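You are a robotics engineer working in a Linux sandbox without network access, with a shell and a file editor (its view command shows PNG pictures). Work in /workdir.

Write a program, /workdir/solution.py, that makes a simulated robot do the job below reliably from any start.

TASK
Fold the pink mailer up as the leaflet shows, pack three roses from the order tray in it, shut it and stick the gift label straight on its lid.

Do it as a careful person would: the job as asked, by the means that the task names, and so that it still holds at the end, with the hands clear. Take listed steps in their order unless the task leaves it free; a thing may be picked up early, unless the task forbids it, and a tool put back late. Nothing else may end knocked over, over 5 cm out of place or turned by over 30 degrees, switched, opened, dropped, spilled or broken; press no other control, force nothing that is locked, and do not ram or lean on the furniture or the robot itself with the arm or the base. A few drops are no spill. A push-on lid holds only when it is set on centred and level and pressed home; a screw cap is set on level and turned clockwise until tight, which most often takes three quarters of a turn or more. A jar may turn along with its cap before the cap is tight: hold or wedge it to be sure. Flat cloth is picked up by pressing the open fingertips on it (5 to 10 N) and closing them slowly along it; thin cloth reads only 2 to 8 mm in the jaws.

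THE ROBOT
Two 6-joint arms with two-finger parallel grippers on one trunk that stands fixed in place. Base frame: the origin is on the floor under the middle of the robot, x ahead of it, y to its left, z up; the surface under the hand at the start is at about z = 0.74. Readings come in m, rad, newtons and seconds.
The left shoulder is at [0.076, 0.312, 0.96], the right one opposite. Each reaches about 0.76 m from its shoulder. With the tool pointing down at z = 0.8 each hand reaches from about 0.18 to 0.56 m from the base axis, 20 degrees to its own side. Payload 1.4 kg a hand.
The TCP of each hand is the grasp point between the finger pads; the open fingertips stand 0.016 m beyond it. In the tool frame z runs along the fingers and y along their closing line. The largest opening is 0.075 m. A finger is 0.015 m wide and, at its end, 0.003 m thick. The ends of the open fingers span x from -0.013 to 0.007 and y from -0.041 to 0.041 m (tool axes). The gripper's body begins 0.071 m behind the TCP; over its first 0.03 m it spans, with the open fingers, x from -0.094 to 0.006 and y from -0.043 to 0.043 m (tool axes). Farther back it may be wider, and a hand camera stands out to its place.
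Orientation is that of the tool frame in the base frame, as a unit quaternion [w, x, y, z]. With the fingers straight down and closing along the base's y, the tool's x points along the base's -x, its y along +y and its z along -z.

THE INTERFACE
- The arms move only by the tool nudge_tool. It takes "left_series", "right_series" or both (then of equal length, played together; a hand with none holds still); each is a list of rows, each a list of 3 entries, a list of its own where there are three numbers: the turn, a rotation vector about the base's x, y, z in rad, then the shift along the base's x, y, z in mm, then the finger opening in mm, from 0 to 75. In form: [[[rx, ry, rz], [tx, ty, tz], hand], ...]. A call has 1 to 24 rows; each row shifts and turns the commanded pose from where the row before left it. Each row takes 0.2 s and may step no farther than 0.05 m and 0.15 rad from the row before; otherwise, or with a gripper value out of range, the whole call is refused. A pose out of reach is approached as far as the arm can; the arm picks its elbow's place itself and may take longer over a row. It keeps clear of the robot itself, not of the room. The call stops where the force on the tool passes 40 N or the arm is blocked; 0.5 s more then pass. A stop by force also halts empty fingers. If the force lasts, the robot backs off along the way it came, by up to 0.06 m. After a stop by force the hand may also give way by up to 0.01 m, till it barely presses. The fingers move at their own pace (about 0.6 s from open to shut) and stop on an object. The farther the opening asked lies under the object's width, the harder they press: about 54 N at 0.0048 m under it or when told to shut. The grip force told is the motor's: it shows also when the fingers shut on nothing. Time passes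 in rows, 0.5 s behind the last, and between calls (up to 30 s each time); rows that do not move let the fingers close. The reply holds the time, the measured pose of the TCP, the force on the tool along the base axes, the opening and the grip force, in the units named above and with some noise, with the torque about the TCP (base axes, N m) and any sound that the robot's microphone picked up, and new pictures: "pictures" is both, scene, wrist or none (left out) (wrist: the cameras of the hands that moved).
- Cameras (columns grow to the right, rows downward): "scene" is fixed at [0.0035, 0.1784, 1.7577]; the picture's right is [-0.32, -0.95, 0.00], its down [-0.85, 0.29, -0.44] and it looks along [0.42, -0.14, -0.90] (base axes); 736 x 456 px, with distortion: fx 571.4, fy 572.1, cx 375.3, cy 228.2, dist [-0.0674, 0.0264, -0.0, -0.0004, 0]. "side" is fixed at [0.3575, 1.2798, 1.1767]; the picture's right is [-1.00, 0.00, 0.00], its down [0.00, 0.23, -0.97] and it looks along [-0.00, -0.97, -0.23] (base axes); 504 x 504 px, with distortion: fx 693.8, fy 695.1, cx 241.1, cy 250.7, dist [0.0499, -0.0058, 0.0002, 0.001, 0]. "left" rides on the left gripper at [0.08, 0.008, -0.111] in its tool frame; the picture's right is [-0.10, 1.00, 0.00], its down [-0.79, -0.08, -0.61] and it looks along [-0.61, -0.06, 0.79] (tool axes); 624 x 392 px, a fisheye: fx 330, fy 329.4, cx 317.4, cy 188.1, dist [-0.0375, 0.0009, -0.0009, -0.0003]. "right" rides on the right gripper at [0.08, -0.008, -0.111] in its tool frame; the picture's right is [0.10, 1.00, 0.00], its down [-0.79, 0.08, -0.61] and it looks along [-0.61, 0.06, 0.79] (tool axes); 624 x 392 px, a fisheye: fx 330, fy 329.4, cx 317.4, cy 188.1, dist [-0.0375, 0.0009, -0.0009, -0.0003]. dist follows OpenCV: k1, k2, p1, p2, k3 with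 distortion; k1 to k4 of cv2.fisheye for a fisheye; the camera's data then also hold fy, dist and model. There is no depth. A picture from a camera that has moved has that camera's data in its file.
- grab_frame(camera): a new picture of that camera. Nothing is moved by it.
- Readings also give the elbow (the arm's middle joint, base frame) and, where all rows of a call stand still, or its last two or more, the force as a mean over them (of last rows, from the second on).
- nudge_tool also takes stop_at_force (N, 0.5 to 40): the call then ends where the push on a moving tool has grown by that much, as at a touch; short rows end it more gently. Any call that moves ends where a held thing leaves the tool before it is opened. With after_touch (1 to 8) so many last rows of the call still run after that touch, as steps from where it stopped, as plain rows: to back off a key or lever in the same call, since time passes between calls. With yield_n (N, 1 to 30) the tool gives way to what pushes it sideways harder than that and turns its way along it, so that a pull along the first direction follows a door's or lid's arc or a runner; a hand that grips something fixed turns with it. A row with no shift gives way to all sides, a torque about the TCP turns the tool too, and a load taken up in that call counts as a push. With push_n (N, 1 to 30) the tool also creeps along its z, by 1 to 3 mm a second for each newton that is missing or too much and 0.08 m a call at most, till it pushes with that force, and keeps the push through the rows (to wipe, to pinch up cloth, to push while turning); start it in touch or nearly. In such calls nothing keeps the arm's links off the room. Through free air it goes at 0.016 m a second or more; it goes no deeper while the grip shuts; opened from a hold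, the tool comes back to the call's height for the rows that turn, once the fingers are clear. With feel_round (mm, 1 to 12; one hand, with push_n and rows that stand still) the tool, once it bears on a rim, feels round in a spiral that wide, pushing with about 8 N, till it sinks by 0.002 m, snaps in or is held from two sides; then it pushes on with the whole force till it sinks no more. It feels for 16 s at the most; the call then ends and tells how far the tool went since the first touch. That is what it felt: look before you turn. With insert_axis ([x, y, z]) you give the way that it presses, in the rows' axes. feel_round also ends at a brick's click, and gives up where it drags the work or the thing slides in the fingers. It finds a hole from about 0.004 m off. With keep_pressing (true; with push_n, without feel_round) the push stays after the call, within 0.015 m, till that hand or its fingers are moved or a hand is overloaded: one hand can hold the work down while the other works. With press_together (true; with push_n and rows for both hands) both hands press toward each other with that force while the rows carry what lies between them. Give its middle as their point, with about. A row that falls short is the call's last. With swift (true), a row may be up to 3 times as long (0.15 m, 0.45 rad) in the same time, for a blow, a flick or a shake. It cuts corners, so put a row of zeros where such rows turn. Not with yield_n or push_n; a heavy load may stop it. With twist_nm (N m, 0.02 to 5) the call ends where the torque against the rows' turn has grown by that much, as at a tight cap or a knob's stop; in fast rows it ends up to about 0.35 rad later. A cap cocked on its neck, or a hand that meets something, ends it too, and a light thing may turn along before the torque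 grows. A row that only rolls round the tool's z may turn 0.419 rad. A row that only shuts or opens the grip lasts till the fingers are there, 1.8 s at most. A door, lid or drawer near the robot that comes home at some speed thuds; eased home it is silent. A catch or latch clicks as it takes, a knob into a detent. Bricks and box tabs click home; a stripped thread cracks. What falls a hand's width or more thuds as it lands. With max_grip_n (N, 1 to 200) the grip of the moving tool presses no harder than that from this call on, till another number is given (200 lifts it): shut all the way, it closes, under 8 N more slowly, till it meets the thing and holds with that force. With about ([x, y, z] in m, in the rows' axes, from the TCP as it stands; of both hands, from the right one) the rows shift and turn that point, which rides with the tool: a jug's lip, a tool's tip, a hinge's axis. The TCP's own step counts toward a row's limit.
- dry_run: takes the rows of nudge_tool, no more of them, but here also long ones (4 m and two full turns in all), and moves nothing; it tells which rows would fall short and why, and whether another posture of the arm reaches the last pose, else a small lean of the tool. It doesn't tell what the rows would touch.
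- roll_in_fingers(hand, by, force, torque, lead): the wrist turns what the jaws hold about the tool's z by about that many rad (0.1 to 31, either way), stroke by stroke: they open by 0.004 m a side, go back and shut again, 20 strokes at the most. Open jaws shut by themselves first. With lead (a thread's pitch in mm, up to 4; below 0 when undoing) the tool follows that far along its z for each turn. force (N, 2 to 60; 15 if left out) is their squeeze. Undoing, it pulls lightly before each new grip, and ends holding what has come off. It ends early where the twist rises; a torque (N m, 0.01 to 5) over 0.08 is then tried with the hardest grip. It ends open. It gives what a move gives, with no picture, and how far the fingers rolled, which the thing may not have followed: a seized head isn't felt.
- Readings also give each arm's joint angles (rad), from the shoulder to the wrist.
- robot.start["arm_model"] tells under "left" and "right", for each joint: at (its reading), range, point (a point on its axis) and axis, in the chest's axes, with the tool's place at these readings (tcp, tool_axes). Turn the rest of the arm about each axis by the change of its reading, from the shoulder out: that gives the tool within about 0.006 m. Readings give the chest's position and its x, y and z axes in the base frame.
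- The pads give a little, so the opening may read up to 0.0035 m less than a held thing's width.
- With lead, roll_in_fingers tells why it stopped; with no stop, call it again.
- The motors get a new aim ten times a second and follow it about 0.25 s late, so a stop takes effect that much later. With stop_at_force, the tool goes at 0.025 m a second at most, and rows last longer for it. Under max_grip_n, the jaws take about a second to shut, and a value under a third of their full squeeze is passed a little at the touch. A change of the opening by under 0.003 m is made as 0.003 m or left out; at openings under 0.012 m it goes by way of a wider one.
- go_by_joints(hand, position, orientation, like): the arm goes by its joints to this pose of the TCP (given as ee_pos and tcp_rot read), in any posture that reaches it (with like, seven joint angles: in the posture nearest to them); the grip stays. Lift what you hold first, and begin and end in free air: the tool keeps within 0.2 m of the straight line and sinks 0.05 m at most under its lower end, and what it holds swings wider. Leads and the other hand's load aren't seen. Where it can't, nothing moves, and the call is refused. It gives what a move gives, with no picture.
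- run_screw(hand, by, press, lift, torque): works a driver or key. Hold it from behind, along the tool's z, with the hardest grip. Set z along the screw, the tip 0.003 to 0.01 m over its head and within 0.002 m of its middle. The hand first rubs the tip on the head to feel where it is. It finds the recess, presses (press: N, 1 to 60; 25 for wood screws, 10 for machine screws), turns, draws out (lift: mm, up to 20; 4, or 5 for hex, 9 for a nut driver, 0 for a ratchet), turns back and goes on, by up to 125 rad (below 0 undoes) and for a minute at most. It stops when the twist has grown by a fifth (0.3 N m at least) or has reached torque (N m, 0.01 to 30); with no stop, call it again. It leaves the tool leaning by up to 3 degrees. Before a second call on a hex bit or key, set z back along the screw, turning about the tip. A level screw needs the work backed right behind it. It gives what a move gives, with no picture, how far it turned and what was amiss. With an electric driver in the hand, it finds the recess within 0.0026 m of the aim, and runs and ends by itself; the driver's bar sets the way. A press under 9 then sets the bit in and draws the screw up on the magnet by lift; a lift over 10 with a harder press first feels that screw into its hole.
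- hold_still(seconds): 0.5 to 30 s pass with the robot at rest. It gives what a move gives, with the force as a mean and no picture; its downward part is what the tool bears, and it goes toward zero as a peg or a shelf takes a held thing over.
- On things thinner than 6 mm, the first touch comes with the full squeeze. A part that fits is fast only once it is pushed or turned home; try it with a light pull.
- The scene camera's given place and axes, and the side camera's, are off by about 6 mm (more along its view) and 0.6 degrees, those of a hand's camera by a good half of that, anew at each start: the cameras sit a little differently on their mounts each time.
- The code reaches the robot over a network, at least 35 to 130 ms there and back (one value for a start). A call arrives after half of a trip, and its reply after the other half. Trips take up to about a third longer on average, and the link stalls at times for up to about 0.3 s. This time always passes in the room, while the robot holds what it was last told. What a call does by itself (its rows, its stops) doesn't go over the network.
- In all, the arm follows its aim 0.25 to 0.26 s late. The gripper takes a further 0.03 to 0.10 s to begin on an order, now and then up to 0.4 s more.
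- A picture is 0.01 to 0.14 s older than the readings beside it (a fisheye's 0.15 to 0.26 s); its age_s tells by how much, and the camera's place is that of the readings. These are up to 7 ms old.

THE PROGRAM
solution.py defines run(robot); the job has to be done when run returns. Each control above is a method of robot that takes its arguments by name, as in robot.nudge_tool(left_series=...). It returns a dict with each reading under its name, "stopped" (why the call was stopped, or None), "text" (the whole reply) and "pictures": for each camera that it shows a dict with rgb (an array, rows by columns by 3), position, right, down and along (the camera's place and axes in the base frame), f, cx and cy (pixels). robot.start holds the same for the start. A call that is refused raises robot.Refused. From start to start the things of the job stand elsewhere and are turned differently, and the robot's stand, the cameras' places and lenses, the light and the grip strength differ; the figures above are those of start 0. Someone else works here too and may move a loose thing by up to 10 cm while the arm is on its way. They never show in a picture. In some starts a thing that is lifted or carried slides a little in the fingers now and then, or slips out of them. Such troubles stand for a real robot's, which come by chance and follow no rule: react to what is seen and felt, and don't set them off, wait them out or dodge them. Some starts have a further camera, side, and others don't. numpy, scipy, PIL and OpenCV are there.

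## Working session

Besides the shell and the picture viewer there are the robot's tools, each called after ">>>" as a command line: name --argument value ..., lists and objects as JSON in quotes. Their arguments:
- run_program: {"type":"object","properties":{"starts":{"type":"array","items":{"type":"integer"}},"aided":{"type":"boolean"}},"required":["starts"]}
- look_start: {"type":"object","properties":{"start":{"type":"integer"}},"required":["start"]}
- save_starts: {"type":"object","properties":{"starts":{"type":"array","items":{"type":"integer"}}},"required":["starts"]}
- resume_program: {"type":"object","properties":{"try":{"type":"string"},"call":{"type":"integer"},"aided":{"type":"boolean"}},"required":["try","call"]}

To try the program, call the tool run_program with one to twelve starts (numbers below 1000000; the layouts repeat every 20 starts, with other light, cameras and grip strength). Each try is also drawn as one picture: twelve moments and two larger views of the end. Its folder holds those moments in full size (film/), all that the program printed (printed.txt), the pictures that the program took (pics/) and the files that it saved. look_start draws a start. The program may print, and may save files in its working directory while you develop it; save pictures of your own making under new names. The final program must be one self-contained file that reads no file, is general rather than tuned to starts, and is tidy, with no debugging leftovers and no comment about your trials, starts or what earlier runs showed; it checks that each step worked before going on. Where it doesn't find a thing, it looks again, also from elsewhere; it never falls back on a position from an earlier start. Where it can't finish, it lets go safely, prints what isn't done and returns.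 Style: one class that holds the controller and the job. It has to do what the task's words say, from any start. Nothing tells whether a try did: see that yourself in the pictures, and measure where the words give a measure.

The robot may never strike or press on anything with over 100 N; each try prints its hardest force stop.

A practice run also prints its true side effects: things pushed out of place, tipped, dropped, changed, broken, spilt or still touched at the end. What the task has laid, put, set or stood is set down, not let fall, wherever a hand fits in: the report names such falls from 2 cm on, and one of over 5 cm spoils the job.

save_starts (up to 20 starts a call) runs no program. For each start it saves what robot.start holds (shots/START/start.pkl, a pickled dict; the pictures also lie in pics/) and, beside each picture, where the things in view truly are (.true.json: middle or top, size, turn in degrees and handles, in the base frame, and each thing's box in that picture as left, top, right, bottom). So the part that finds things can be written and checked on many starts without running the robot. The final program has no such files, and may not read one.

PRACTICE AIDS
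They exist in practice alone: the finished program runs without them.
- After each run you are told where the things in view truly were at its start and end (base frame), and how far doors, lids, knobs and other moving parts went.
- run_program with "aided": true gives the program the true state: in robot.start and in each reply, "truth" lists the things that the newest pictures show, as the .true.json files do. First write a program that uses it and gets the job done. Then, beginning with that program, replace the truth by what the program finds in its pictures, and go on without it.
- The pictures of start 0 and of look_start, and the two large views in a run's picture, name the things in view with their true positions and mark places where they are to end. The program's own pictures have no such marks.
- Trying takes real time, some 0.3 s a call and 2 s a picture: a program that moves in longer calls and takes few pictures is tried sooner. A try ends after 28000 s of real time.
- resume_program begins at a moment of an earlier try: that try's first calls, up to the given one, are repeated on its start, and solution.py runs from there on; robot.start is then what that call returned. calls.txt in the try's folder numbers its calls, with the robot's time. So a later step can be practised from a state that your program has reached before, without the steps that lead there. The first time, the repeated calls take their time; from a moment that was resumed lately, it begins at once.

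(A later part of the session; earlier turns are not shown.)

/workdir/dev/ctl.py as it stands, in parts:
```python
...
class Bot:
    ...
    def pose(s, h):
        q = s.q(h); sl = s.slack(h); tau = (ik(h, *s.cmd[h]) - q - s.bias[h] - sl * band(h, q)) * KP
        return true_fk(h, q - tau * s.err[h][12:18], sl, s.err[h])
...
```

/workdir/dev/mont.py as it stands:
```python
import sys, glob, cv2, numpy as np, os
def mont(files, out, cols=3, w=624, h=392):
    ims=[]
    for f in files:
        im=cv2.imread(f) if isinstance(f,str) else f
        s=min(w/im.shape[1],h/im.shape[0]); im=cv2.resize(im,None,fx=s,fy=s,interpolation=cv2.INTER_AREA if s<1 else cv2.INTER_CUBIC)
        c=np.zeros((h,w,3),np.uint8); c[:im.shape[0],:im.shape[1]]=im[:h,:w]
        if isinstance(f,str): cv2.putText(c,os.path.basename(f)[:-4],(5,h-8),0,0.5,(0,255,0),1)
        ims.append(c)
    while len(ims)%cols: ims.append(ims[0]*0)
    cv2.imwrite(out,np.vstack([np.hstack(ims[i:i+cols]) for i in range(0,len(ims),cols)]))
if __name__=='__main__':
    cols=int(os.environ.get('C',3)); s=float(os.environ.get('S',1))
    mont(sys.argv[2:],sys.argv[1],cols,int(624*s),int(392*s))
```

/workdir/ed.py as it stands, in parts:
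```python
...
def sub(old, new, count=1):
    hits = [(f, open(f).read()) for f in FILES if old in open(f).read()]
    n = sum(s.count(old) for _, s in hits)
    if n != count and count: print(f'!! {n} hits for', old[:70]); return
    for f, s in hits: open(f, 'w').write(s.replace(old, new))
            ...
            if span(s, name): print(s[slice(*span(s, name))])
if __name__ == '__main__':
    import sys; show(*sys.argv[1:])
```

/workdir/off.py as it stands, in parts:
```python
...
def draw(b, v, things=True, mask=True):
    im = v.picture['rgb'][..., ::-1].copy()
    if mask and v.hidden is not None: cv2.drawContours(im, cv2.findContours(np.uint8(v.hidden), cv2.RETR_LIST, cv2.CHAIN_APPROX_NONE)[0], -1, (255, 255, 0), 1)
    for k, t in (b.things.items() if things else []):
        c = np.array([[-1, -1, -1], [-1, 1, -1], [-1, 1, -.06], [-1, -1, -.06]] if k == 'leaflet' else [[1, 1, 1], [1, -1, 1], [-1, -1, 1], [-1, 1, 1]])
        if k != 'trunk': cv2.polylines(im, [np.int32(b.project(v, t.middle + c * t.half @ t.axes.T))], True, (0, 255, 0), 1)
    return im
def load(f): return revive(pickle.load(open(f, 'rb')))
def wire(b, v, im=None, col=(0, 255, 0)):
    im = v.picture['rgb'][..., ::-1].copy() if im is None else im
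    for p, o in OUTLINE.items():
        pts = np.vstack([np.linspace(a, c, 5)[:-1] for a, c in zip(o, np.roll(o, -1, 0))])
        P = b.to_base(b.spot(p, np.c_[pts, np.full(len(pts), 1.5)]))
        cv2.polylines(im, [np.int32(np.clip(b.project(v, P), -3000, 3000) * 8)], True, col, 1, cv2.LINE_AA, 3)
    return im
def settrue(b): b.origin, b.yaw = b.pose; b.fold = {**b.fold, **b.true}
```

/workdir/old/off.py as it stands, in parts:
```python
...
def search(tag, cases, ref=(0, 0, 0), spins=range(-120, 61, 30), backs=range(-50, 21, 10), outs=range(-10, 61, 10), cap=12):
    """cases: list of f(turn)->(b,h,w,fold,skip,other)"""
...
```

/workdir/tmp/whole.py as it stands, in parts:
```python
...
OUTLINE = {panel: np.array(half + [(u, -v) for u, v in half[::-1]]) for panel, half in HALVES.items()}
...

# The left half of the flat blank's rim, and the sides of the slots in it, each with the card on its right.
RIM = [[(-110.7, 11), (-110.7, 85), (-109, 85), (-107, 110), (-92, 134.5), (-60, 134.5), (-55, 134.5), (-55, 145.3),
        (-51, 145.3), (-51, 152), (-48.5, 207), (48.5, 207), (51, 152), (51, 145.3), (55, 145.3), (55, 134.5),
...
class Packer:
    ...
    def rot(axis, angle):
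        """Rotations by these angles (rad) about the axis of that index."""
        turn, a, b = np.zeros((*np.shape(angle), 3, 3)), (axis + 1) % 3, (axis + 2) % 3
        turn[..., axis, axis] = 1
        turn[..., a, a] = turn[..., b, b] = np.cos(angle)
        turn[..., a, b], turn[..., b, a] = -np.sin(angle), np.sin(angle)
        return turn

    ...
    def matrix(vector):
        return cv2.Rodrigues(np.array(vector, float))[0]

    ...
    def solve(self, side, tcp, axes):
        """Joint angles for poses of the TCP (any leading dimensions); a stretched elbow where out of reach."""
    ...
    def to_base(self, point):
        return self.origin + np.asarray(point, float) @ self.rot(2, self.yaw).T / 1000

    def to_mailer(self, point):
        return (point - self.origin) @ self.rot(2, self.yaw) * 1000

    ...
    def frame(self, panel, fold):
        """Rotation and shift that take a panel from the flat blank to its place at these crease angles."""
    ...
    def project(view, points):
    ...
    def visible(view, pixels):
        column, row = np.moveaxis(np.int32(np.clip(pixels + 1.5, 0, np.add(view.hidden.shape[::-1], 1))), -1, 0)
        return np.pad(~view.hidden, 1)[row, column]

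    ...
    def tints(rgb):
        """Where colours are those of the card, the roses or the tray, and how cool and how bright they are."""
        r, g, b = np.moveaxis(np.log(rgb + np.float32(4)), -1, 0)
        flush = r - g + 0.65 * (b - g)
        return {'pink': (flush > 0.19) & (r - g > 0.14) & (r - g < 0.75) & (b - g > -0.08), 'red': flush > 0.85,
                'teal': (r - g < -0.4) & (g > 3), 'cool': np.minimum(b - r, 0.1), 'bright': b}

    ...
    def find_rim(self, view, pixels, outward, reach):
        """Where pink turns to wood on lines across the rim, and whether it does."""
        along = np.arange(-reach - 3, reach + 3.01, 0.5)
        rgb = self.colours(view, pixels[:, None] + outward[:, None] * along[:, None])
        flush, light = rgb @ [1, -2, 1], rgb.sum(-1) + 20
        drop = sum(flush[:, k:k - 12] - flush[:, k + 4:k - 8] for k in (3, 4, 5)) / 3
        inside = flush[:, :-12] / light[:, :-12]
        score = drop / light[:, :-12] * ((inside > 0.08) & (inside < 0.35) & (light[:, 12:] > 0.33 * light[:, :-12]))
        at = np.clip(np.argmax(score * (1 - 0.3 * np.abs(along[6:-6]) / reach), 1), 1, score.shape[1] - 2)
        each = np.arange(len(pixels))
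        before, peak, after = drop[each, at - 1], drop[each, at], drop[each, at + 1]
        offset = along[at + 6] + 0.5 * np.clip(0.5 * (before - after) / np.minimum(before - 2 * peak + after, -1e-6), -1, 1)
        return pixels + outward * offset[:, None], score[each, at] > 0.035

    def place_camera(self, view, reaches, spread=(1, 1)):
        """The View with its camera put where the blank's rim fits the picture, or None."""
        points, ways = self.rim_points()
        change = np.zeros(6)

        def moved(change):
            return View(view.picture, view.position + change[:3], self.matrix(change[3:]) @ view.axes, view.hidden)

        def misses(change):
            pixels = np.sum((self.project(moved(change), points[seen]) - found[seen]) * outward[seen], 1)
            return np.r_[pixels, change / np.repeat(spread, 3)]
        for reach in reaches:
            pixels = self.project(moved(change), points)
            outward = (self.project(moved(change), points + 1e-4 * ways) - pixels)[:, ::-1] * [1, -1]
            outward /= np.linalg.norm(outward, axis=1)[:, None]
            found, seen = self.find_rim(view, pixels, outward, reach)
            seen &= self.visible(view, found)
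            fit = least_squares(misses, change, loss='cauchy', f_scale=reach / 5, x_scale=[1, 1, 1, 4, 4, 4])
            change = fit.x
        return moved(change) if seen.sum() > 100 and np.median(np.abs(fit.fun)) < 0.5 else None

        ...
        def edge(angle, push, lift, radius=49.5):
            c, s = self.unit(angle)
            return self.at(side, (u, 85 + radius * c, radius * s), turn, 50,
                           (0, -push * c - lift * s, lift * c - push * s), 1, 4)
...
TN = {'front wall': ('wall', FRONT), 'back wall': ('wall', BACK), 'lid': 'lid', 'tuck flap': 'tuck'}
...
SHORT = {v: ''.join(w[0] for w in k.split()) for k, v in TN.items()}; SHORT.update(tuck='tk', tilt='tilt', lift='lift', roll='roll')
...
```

View /workdir/tmp/a.png

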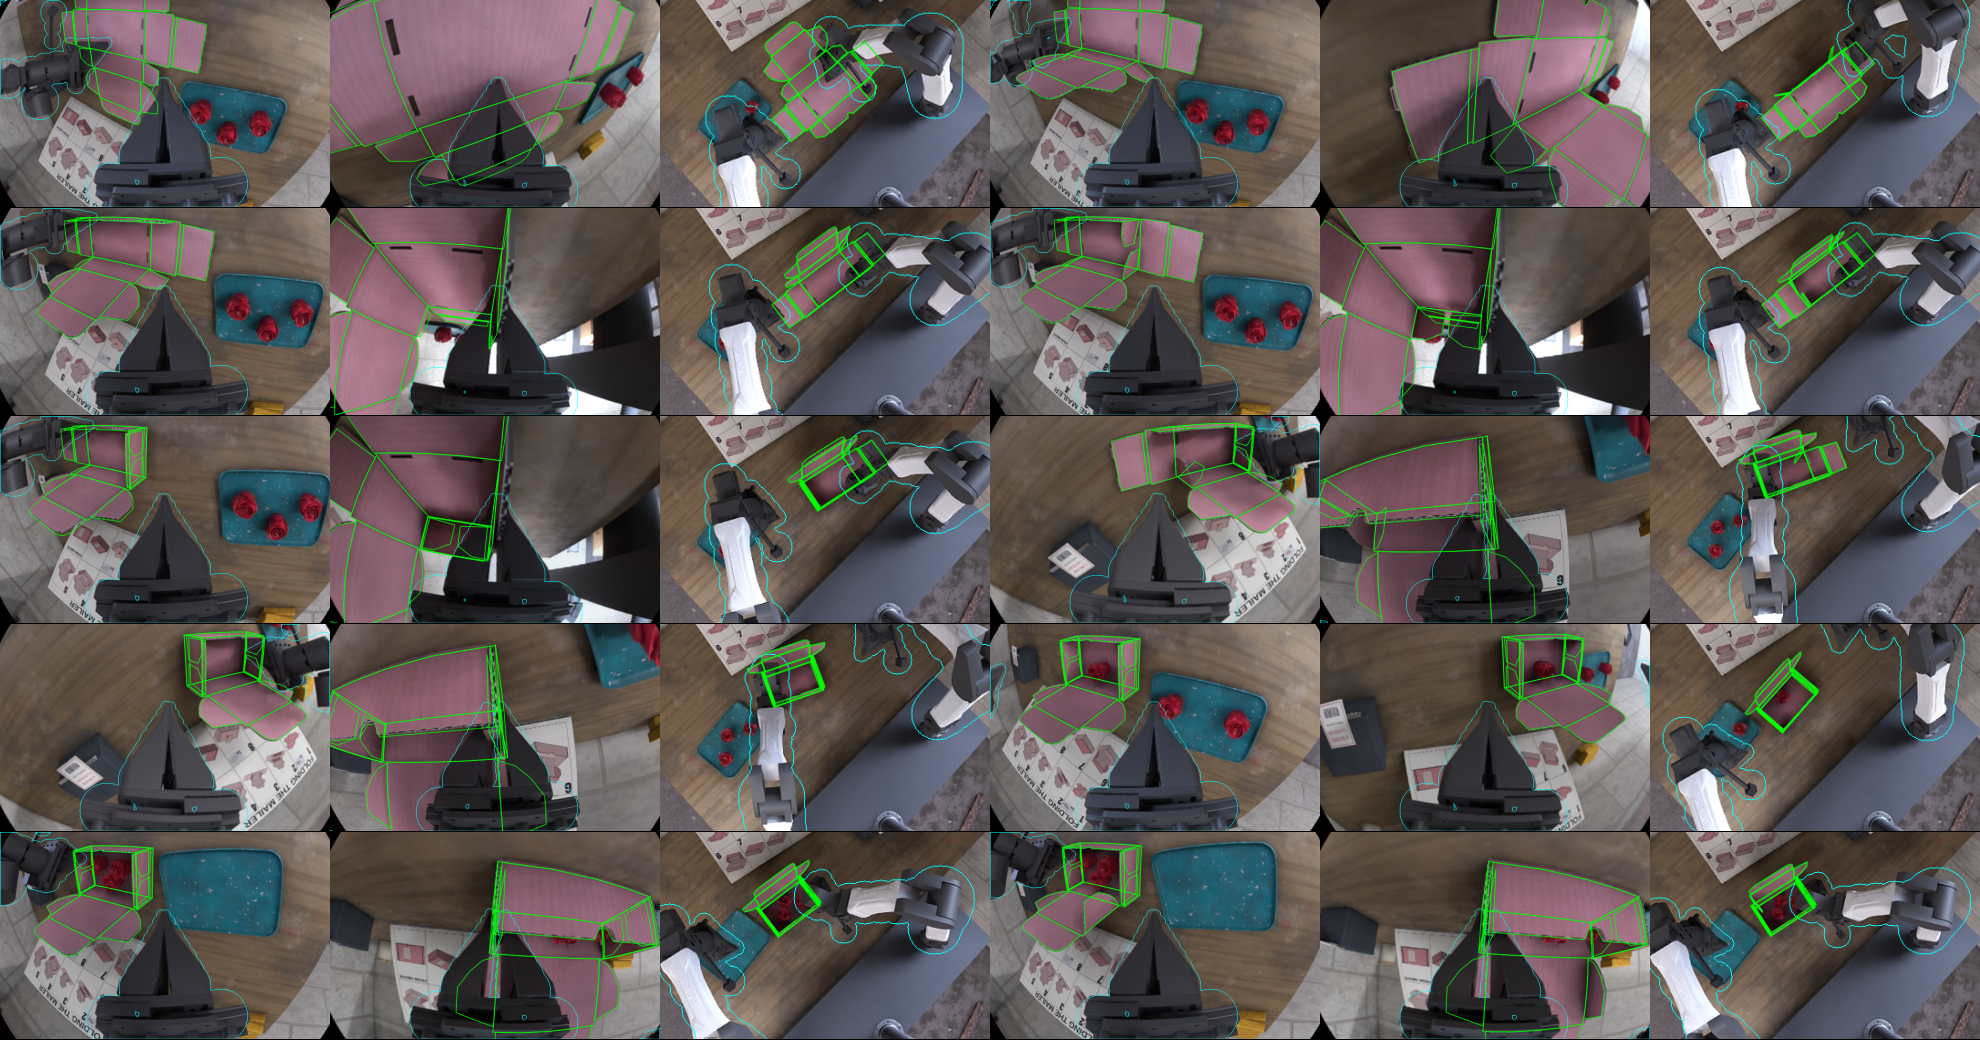

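```bash
cd /workdir && cat > tmp/v3.py <<'E'
from off import *
ims = []
for pat in ['078_start7_158', '078_start7_258', '078_start7_508', '078_start13_*tip_over', '078_start2_*fold_ear', '078_start0_*lower_lid', '078_start17_*fold_ear', '076_start9_*lift_back']:
    b, m = load(sorted(glob.glob(f'tmp/ds/{pat}*'))[-1]); settrue(b)
    v = m['views'][0]; c = b.project(v, b.to_base((30, 0, 30)))[0]; x = int(np.clip(c * 0.6 + 125 - 180, 0, 264))
    im = v.picture['rgb'][:260, x:x + 360]
    r, g, bl = np.moveaxis(np.log(im + np.float32(4)), -1, 0)
    ims += [im[..., ::-1], np.uint8(np.clip(np.dstack([r - g + .65 * (bl - g)] * 3) * 400, 0, 255))]
mont(ims, 'tmp/a.png', 4, 486, 351)
E
./py tmp/v3.py
```

```text
(no output)
```

View /workdir/tmp/a.png

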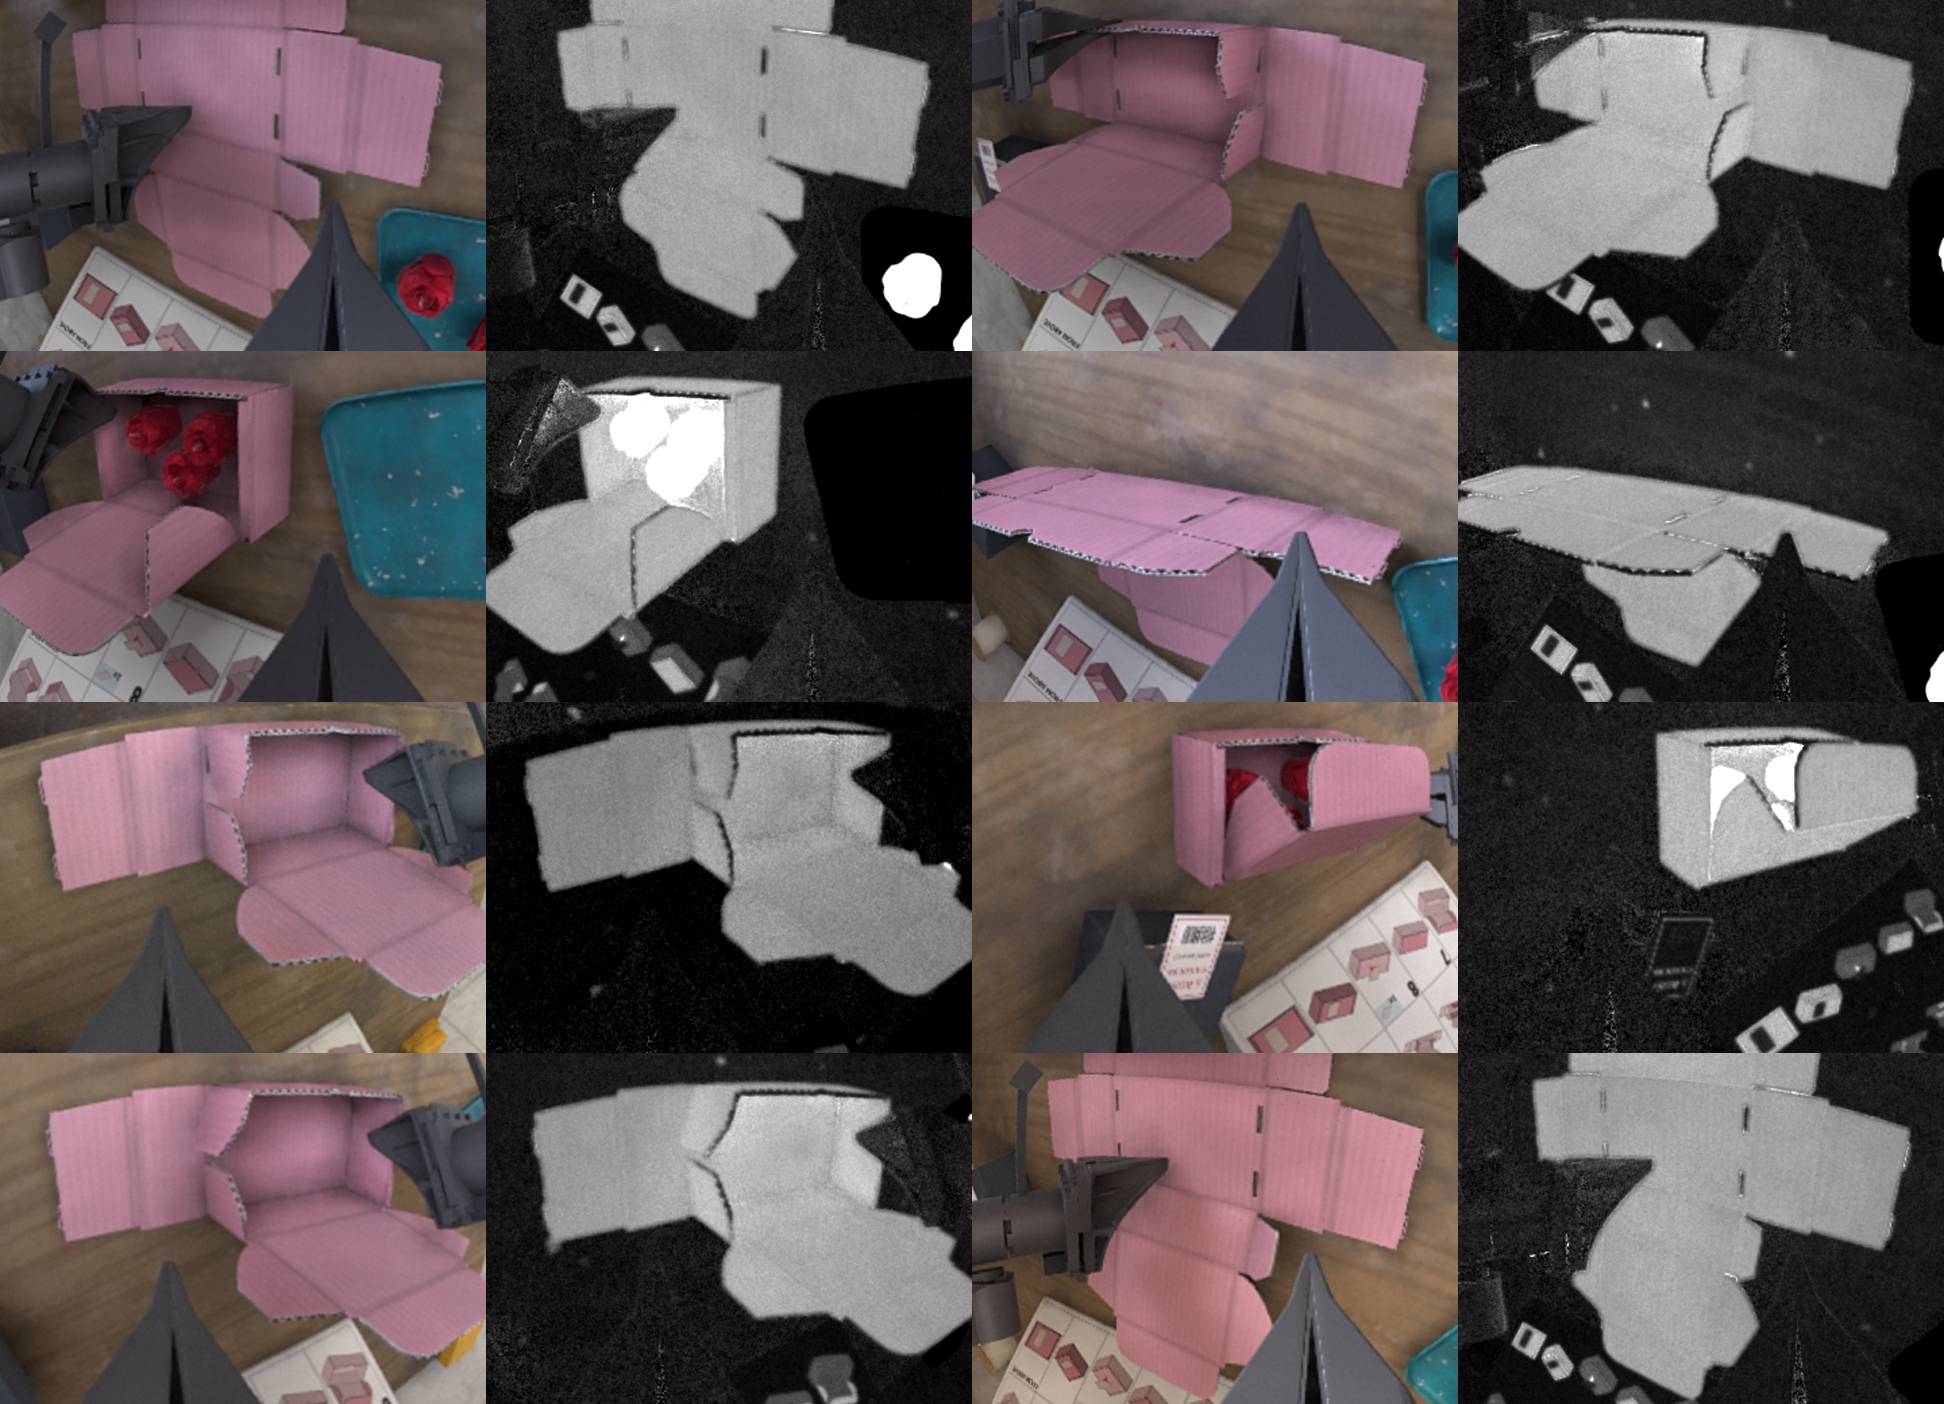

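```bash
cd /workdir && cat > src/d_fit.py <<'E'

    # ------------------------------------------------------------------ seeing how the mailer is folded
    # A state lists the mailer's shift (u, v) and turn from where it is thought to be, and then the values of self.fold.

    def edges(self, views, state, sighted=True):
        """For each View: points round the near face of each panel, points just beyond them, and which are in sight."""
        fold, turn = dict(zip(self.fold, state[3:])), self.rot(2, np.radians(state[2]))
        axes, shifts = map(np.array, zip(*(self.frame(panel, fold) for panel in OUTLINE)))
        axes, shifts = turn @ axes, shifts @ turn.T + [*state[:2], 0]
        for view in views:
            eye = (self.to_mailer(view.position) - shifts)[:, None] @ axes
            flat = EDGE + np.outer(eye[EDGE_PANEL, 0, 2] > 1.5, [0, 0, 3])
            points, sight = np.einsum('nij,knj->kni', axes[EDGE_PANEL], flat) + shifts[EDGE_PANEL], None
            if sighted:
                local = (2 * points[0] - points[1] - shifts[:, None]) @ axes
                share = (local[..., 2:] - 1.5) / (local - eye + 1e-9)[..., 2:]
                u, v, _ = np.int32(np.clip(local + share * (eye - local) + 300, 0, 599)).T
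                sight = ~((PANEL_MAP[v, u] == np.arange(len(axes))) & (0 < share.T[0]) & (share.T[0] < 1)).any(1)
            yield self.to_base(points), sight

    def card_map(self, view):
        """+1 where a View shows the card or the roses, -1 where it shows something else, 0 where it is hidden."""
        tints = self.tints(view.picture['rgb'])
        middle = np.mean([np.median(np.r_[tints['flush'][tints['pink'] == kind], 0.4 * kind]) for kind in (0, 1)])
        return np.float32(np.clip(8 * (cv2.GaussianBlur(tints['flush'], (0, 0), 1) - middle), -1, 1) * ~view.hidden)

    def across(self, view, points):
        """The pixels of the panels' edges, the way out of the panel there, and the pixels of edge that each stands for."""
        pixels, beyond, ahead = self.project(view, points)
        outward = (ahead - pixels)[:, ::-1] * [1, -1]
        length = np.linalg.norm(outward, axis=1) + 1e-9
        return pixels, outward * (np.sign(np.sum(outward * (beyond - pixels), 1)) / length)[:, None], np.minimum(5 * length, 12)

    def agreement(self, views, maps, state):
        """How well a state fits the pictures, and the share of its silhouette that is not card."""
        score = wrong = area = 0
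        for view, card, (points, sight) in zip(views, maps, self.edges(views, state)):
            pixels, outward, length = self.across(view, points)
            shape = np.zeros(card[::2, ::2].shape, np.uint8)
            for number in range(len(OUTLINE)):
                cv2.fillPoly(shape, [np.int32(4 * (pixels - outward)[EDGE_PANEL == number])], 1, shift=3)
            covered = card[::2, ::2][shape > 0]
            inner, outer = cv2.remap(card, np.float32([pixels - 2 * outward, pixels + 2 * outward]), None, cv2.INTER_LINEAR)
            weight = np.linalg.norm(view.position - self.origin) / view.picture['f'] * 1000
            score += weight * (covered.sum() + np.sum((inner - outer) * length * (sight & self.visible(view, pixels))))
            wrong, area = wrong + weight * np.sum(covered < 0), area + weight * np.sum(covered != 0)
        return score, (wrong + 1) / (area + 1)

    def refine(self, views, state, spread, reaches):
        """The state near this one at which the panels' edges lie on those in the pictures; the cameras may give a little."""
        size = len(state)
        spread, change = np.r_[spread, np.tile(CAMERA_PLAY, len(views))], np.zeros(size + 6 * len(views))

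        def pixels_at(change, sighted=False):
            moved = [view._replace(position=view.position + play[:3], axes=self.matrix(play[3:]) @ view.axes)
                     for view, play in zip(views, (change * spread)[size:].reshape(-1, 6))]
            return [(*self.across(view, points), sight) for view, (points, sight) in
                    zip(moved, self.edges(views, state + (change * spread)[:size], sighted))]
        for reach in reaches:
            each = pixels_at(change, True)
            pixels, outward, length, sight = map(np.concatenate, zip(*each))
            rims = [self.find_rim(view, *edge[:2], reach) for view, edge in zip(views, each)]
            found, seen = map(np.concatenate, zip(*rims))
            slopes = np.transpose([np.sum((np.vstack([edge[0] for edge in pixels_at(change + 1e-5 * unit)]) - pixels) * outward, 1)
                                   for unit in np.eye(len(change))]) / 1e-5
            goal = np.sum((found - pixels) * outward, 1) + slopes @ change
            for scale in np.geomspace(reach / 2, max(reach / 6, 0.8), 8):
                weights = (seen & sight) * length / 40 / (1 + ((goal - slopes @ change) / scale / 1.5) ** 2) ** 2 / scale ** 2
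                change = np.linalg.solve(weights * slopes.T @ slopes + np.eye(len(change)), weights * goal @ slopes)
        self.last_score = (change * spread)[size:]
        return state + (change * spread)[:size]

    def fit_mailer(self, views, expected):
        """Fits the mailer's place and folds to the pictures; expected are the folds that should just have changed."""
        maps, parts = [self.card_map(view) for view in views], ['u', 'v', 'turn', *self.fold]
        kinds = [part if isinstance(part, str) else part[0] for part in parts]
        spread = np.array([12 if part in expected else DRIFT.get(kind, 2) for part, kind in zip(parts, kinds)])

        def best(states):
            return max(states, key=lambda state: self.agreement(views, maps, state)[0])
        starts = [np.r_[0, 0, 0, list({**self.fold, **change}.values())] for change in (expected, {})[:1 + bool(expected)]]
        for scatter in (0, 30, 60):
            if scatter:
                starts = [np.r_[self.search(lambda draws: [-self.agreement(views, maps, np.r_[draw, start[3:]])[0] for draw in draws],
                                            start[:3], scatter * np.array([1, 1, 0.3]), 5, 30), start[3:]] for start in starts]
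            state = best([self.refine(views, start, spread, (24, 12, 6)) for start in starts])
            for part in expected:
                unit = np.eye(len(parts))[parts.index(part)]
                low, high = sorted((expected[part], self.fold[part]))
                state = best([state, *(state + unit * (value - state) for value in np.arange(low - 20, high + 30, 4))])
            state = self.refine(views, state, spread, (8, 4, 3))
            self.misfit = self.agreement(views, maps, state)[1], scatter
            if self.misfit[0] < 0.08:
                self.origin, self.yaw = self.to_base([*state[:2], 0]), self.yaw + np.radians(state[2])
                self.fold = dict(zip(self.fold, state[3:]))
                return True
        return False
E
python3 - <<'E'
from ed import *
sub("""
# The left half of the flat blank's rim""", """# Points round every panel, each with one just beyond it and one just ahead; their panels; the panel at each mm.
EDGE, EDGE_PANEL, PANEL_MAP = [], [], np.full((600, 600), 255, np.uint8)
for _number, _corners in enumerate(OUTLINE.values()):
    cv2.fillPoly(PANEL_MAP, [np.int32(_corners + 300)], _number)
    for _start, _run in zip(_corners, np.roll(_corners, -1, 0) - _corners):
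        _count, (_u, _v) = round(np.linalg.norm(_run) / 5), _run / np.linalg.norm(_run)
        EDGE += [np.r_[_start + _run * (k + 0.5) / _count, 0] + [(0, 0, 0), (-_v, _u, 0), (_u, _v, 0)] for k in range(_count)]
        EDGE_PANEL += [_number] * _count
EDGE, EDGE_PANEL = np.stack(EDGE, 1), np.array(EDGE_PANEL)
# How far (mm, degrees) the mailer may have changed unasked between two looks, and a camera (m, rad) may be off.
DRIFT, CAMERA_PLAY = {'u': 10, 'v': 10, 'turn': 5, 'tilt': 0.2, 'lift': 0.2, 'wall': 3, 'ear': 3}, np.repeat([0.001, 0.004], 3)

# The left half of the flat blank's rim""")
sub("return {'pink': (flush", "return {'flush': flush, 'pink': (flush")
sub("""        return pixels + outward * offset[:, None], score[each, at] > 0.035""", """        found = pixels + outward * offset[:, None]
        return found, (score[each, at] > 0.035) & self.visible(view, found)""")
sub("""            seen &= self.visible(view, found)
""", "")
E
cat > tmp/ev.py <<'E'
"""ev.py PATTERN... : runs the estimator on recorded looks"""
import os; os.environ['OMP_NUM_THREADS'] = os.environ['OPENBLAS_NUM_THREADS'] = '1'
from off import *
from multiprocessing import Pool
cv2.setNumThreads(1)
ALL = sorted(glob.glob('tmp/ds/*.pkl'))
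def one(f, prev=None):
    b, m = load(f); i = ALL.index(f); same = i and ALL[i - 1].split('_')[:2] == f.split('_')[:2]
    old = pickle.load(open(ALL[i - 1], 'rb'))['state']['true'] if same else {}
    if not m.get('old'):
        for k in m['changed']: b.fold[k] = old.get(k, 0)
    t = time.time(); ok = b.fit_mailer(m['views'], m['changed']); t = time.time() - t
    fresh = {TN[x['name'][12:]] for x in b.last_truth if x['name'][12:] in TN}
    err = {SHORT[k]: b.fold[k] - v for k, v in b.true.items()}
    err.update(zip(('u', 'v', 'yaw'), -np.r_[b.to_mailer(b.pose[0])[:2], np.degrees(b.pose[1] - b.yaw)]))
    return dict(f=f[7:-4], who=m['who'], ok=ok, t=t, err=err, misfit=b.misfit, cam=b.last_score, changed=[SHORT[k] for k in m['changed']], true={SHORT[k]: v for k, v in b.true.items()}, fresh={SHORT[k] for k in fresh}), b, m
def job(f): return one(f)[0]
def line(r): return f"{r['f']} {r['ok']:d} {r['misfit'][0]:.3f}/{r['misfit'][1]} {r['t']:.1f}s " + ' '.join(f"{k}{'*' * (k in r['changed'])}{'?' * (k in r['true'] and k not in r['fresh'])}={r['true'].get(k, 0):.0f}{e:+.0f}" for k, e in r['err'].items() if abs(e) > 2.5)
if __name__ == '__main__':
    F = [f for p in sys.argv[1:] for f in sorted(glob.glob(f'tmp/ds/{p}*'))]
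    if len(F) <= 4:
        ims = []
        for f in F:
            r, b, m = one(f); print(line(r), r['cam'] * 1000); ims += [wire(b, v, draw(b, v, False)) for v in m['views']]
        mont(ims, 'tmp/a.png', 3, 624, 392)
    else:
        R = Pool(2).map(job, F); pickle.dump(R, open('tmp/ev.pkl', 'wb'))
        for r in R:
            if not r['ok'] or r['misfit'][1] or max(abs(e) / (3 if k in ('u', 'v', 'yaw', 'bw') else 6) for k, e in r['err'].items()) > float(os.environ.get('K', 1)): print(line(r))
        print({k: np.percentile([abs(r['err'][k]) for r in R if k in r['err']], [50, 90]).round(1).tolist() for k in R[-1]['err']}, 'time', np.mean([r['t'] for r in R]), 'misfit', 100 * np.percentile([r['misfit'][0] for r in R], [50, 90, 99]))
E
./py tmp/ev.py 078_start7
```

```text
078_start7_158_pry_ear 1 0.012/0 0.9s lbe*=20-3 v=0+3
078_start7_206_tip_over 1 0.051/0 1.1s rbe?=-32-4 lift*?=15+4 lbe=-10-17 u=0-3
078_start7_218_raise_front_wall 1 0.016/0 1.1s rbe=-19-12 rfe=1+3 lbe?=-10-5
078_start7_228_make_room 1 0.015/0 0.5s lbe?=-10-6
078_start7_281_roll_side_wall 1 0.017/0 1.3s lbe?=90-8 liw*?=98+4 lwt*?=81+5 lfe=89+6
078_start7_329_fold_ear 1 0.026/0 0.9s rbe*?=145-63 lfe=90-3 v=0-3
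078_start7_339_fold_ear 1 0.024/0 0.9s rbe?=83+62 rfe*?=167-167 v=0-3
078_start7_358_roll_side_wall 1 0.026/0 1.3s rbe?=90-7 rwt*?=80-7 rfe?=90+78 riw*?=99+17
078_start7_598_shut_mailer 1 0.035/0 0.5s u=0+5
078_start7_628_shut_lid 1 0.023/0 0.9s bw=91+4 l*=91-10 low=90+4 tk*=88+6
078_start7_635_shut_mailer 1 0.049/0 0.5s u=0+7
{'row': [0.4, 1.8], 'rbe': [0.1, 4.1], 'bw': [0.6, 1.3], 'rwt': [0.3, 1.0], 'rfe': [0.1, 2.1], 'fw': [0.4, 1.0], 'riw': [0.1, 0.8], 'rlw': [0.3, 0.9], 'l': [0.8, 2.0], 'low': [0.4, 1.7], 'tilt': [0.1, 0.2], 'lift': [0.1, 0.1], 'lbe': [0.1, 2.9], 'liw': [0.2, 1.1], 'lwt': [0.2, 1.0], 'llw': [0.4, 1.0], 'lfe': [0.2, 1.4], 'tk': [1.1, 1.8], 'u': [0.7, 1.6], 'v': [1.1, 2.5], 'yaw': [0.2, 0.5]} time 0.7348348469961257 misfit [2.1 3.4 5.4]
```

```bash
cd /workdir && ./py tmp/ev.py 078_start7_206 078_start7_598 078_start7_628 078_start7_635
```

```text
078_start7_206_tip_over 1 0.051/0 1.1s rbe?=-32-4 lift*?=15+4 lbe=-10-17 u=0-3 [ 0.2 -0.2  0.3 -0.1  0.6  1.3 -0.1 -0.1 -0.2  1.9 -0.6 -2.2 -0.1  0.2 -0.1  4.5  1.5  1.7]
078_start7_598_shut_mailer 1 0.035/0 0.5s u=0+5 [-1.3  0.5 -1.   4.6  4.6 -5.   1.  -0.4  0.4 -0.5 -4.8 -4.8  0.3 -0.1  0.1 -1.1 -4.6  0.7]
078_start7_628_shut_lid 1 0.023/0 1.0s bw=91+4 l*=91-10 low=90+4 tk*=88+6 [ 0.1  0.6 -0.2  1.2  0.9  1.4 -0.1 -0.7  0.3 -1.1 -0.   0.  -0.   0.  -0.   0.5  0.3  0. ]
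078_start7_635_shut_mailer 1 0.049/0 0.5s u=0+7 [-1.7  0.8 -0.5  3.9  6.7 -6.3  1.5 -0.7  0.4 -0.9 -6.8 -7.6  0.2 -0.1  0.  -2.3 -4.5  0.3]
```

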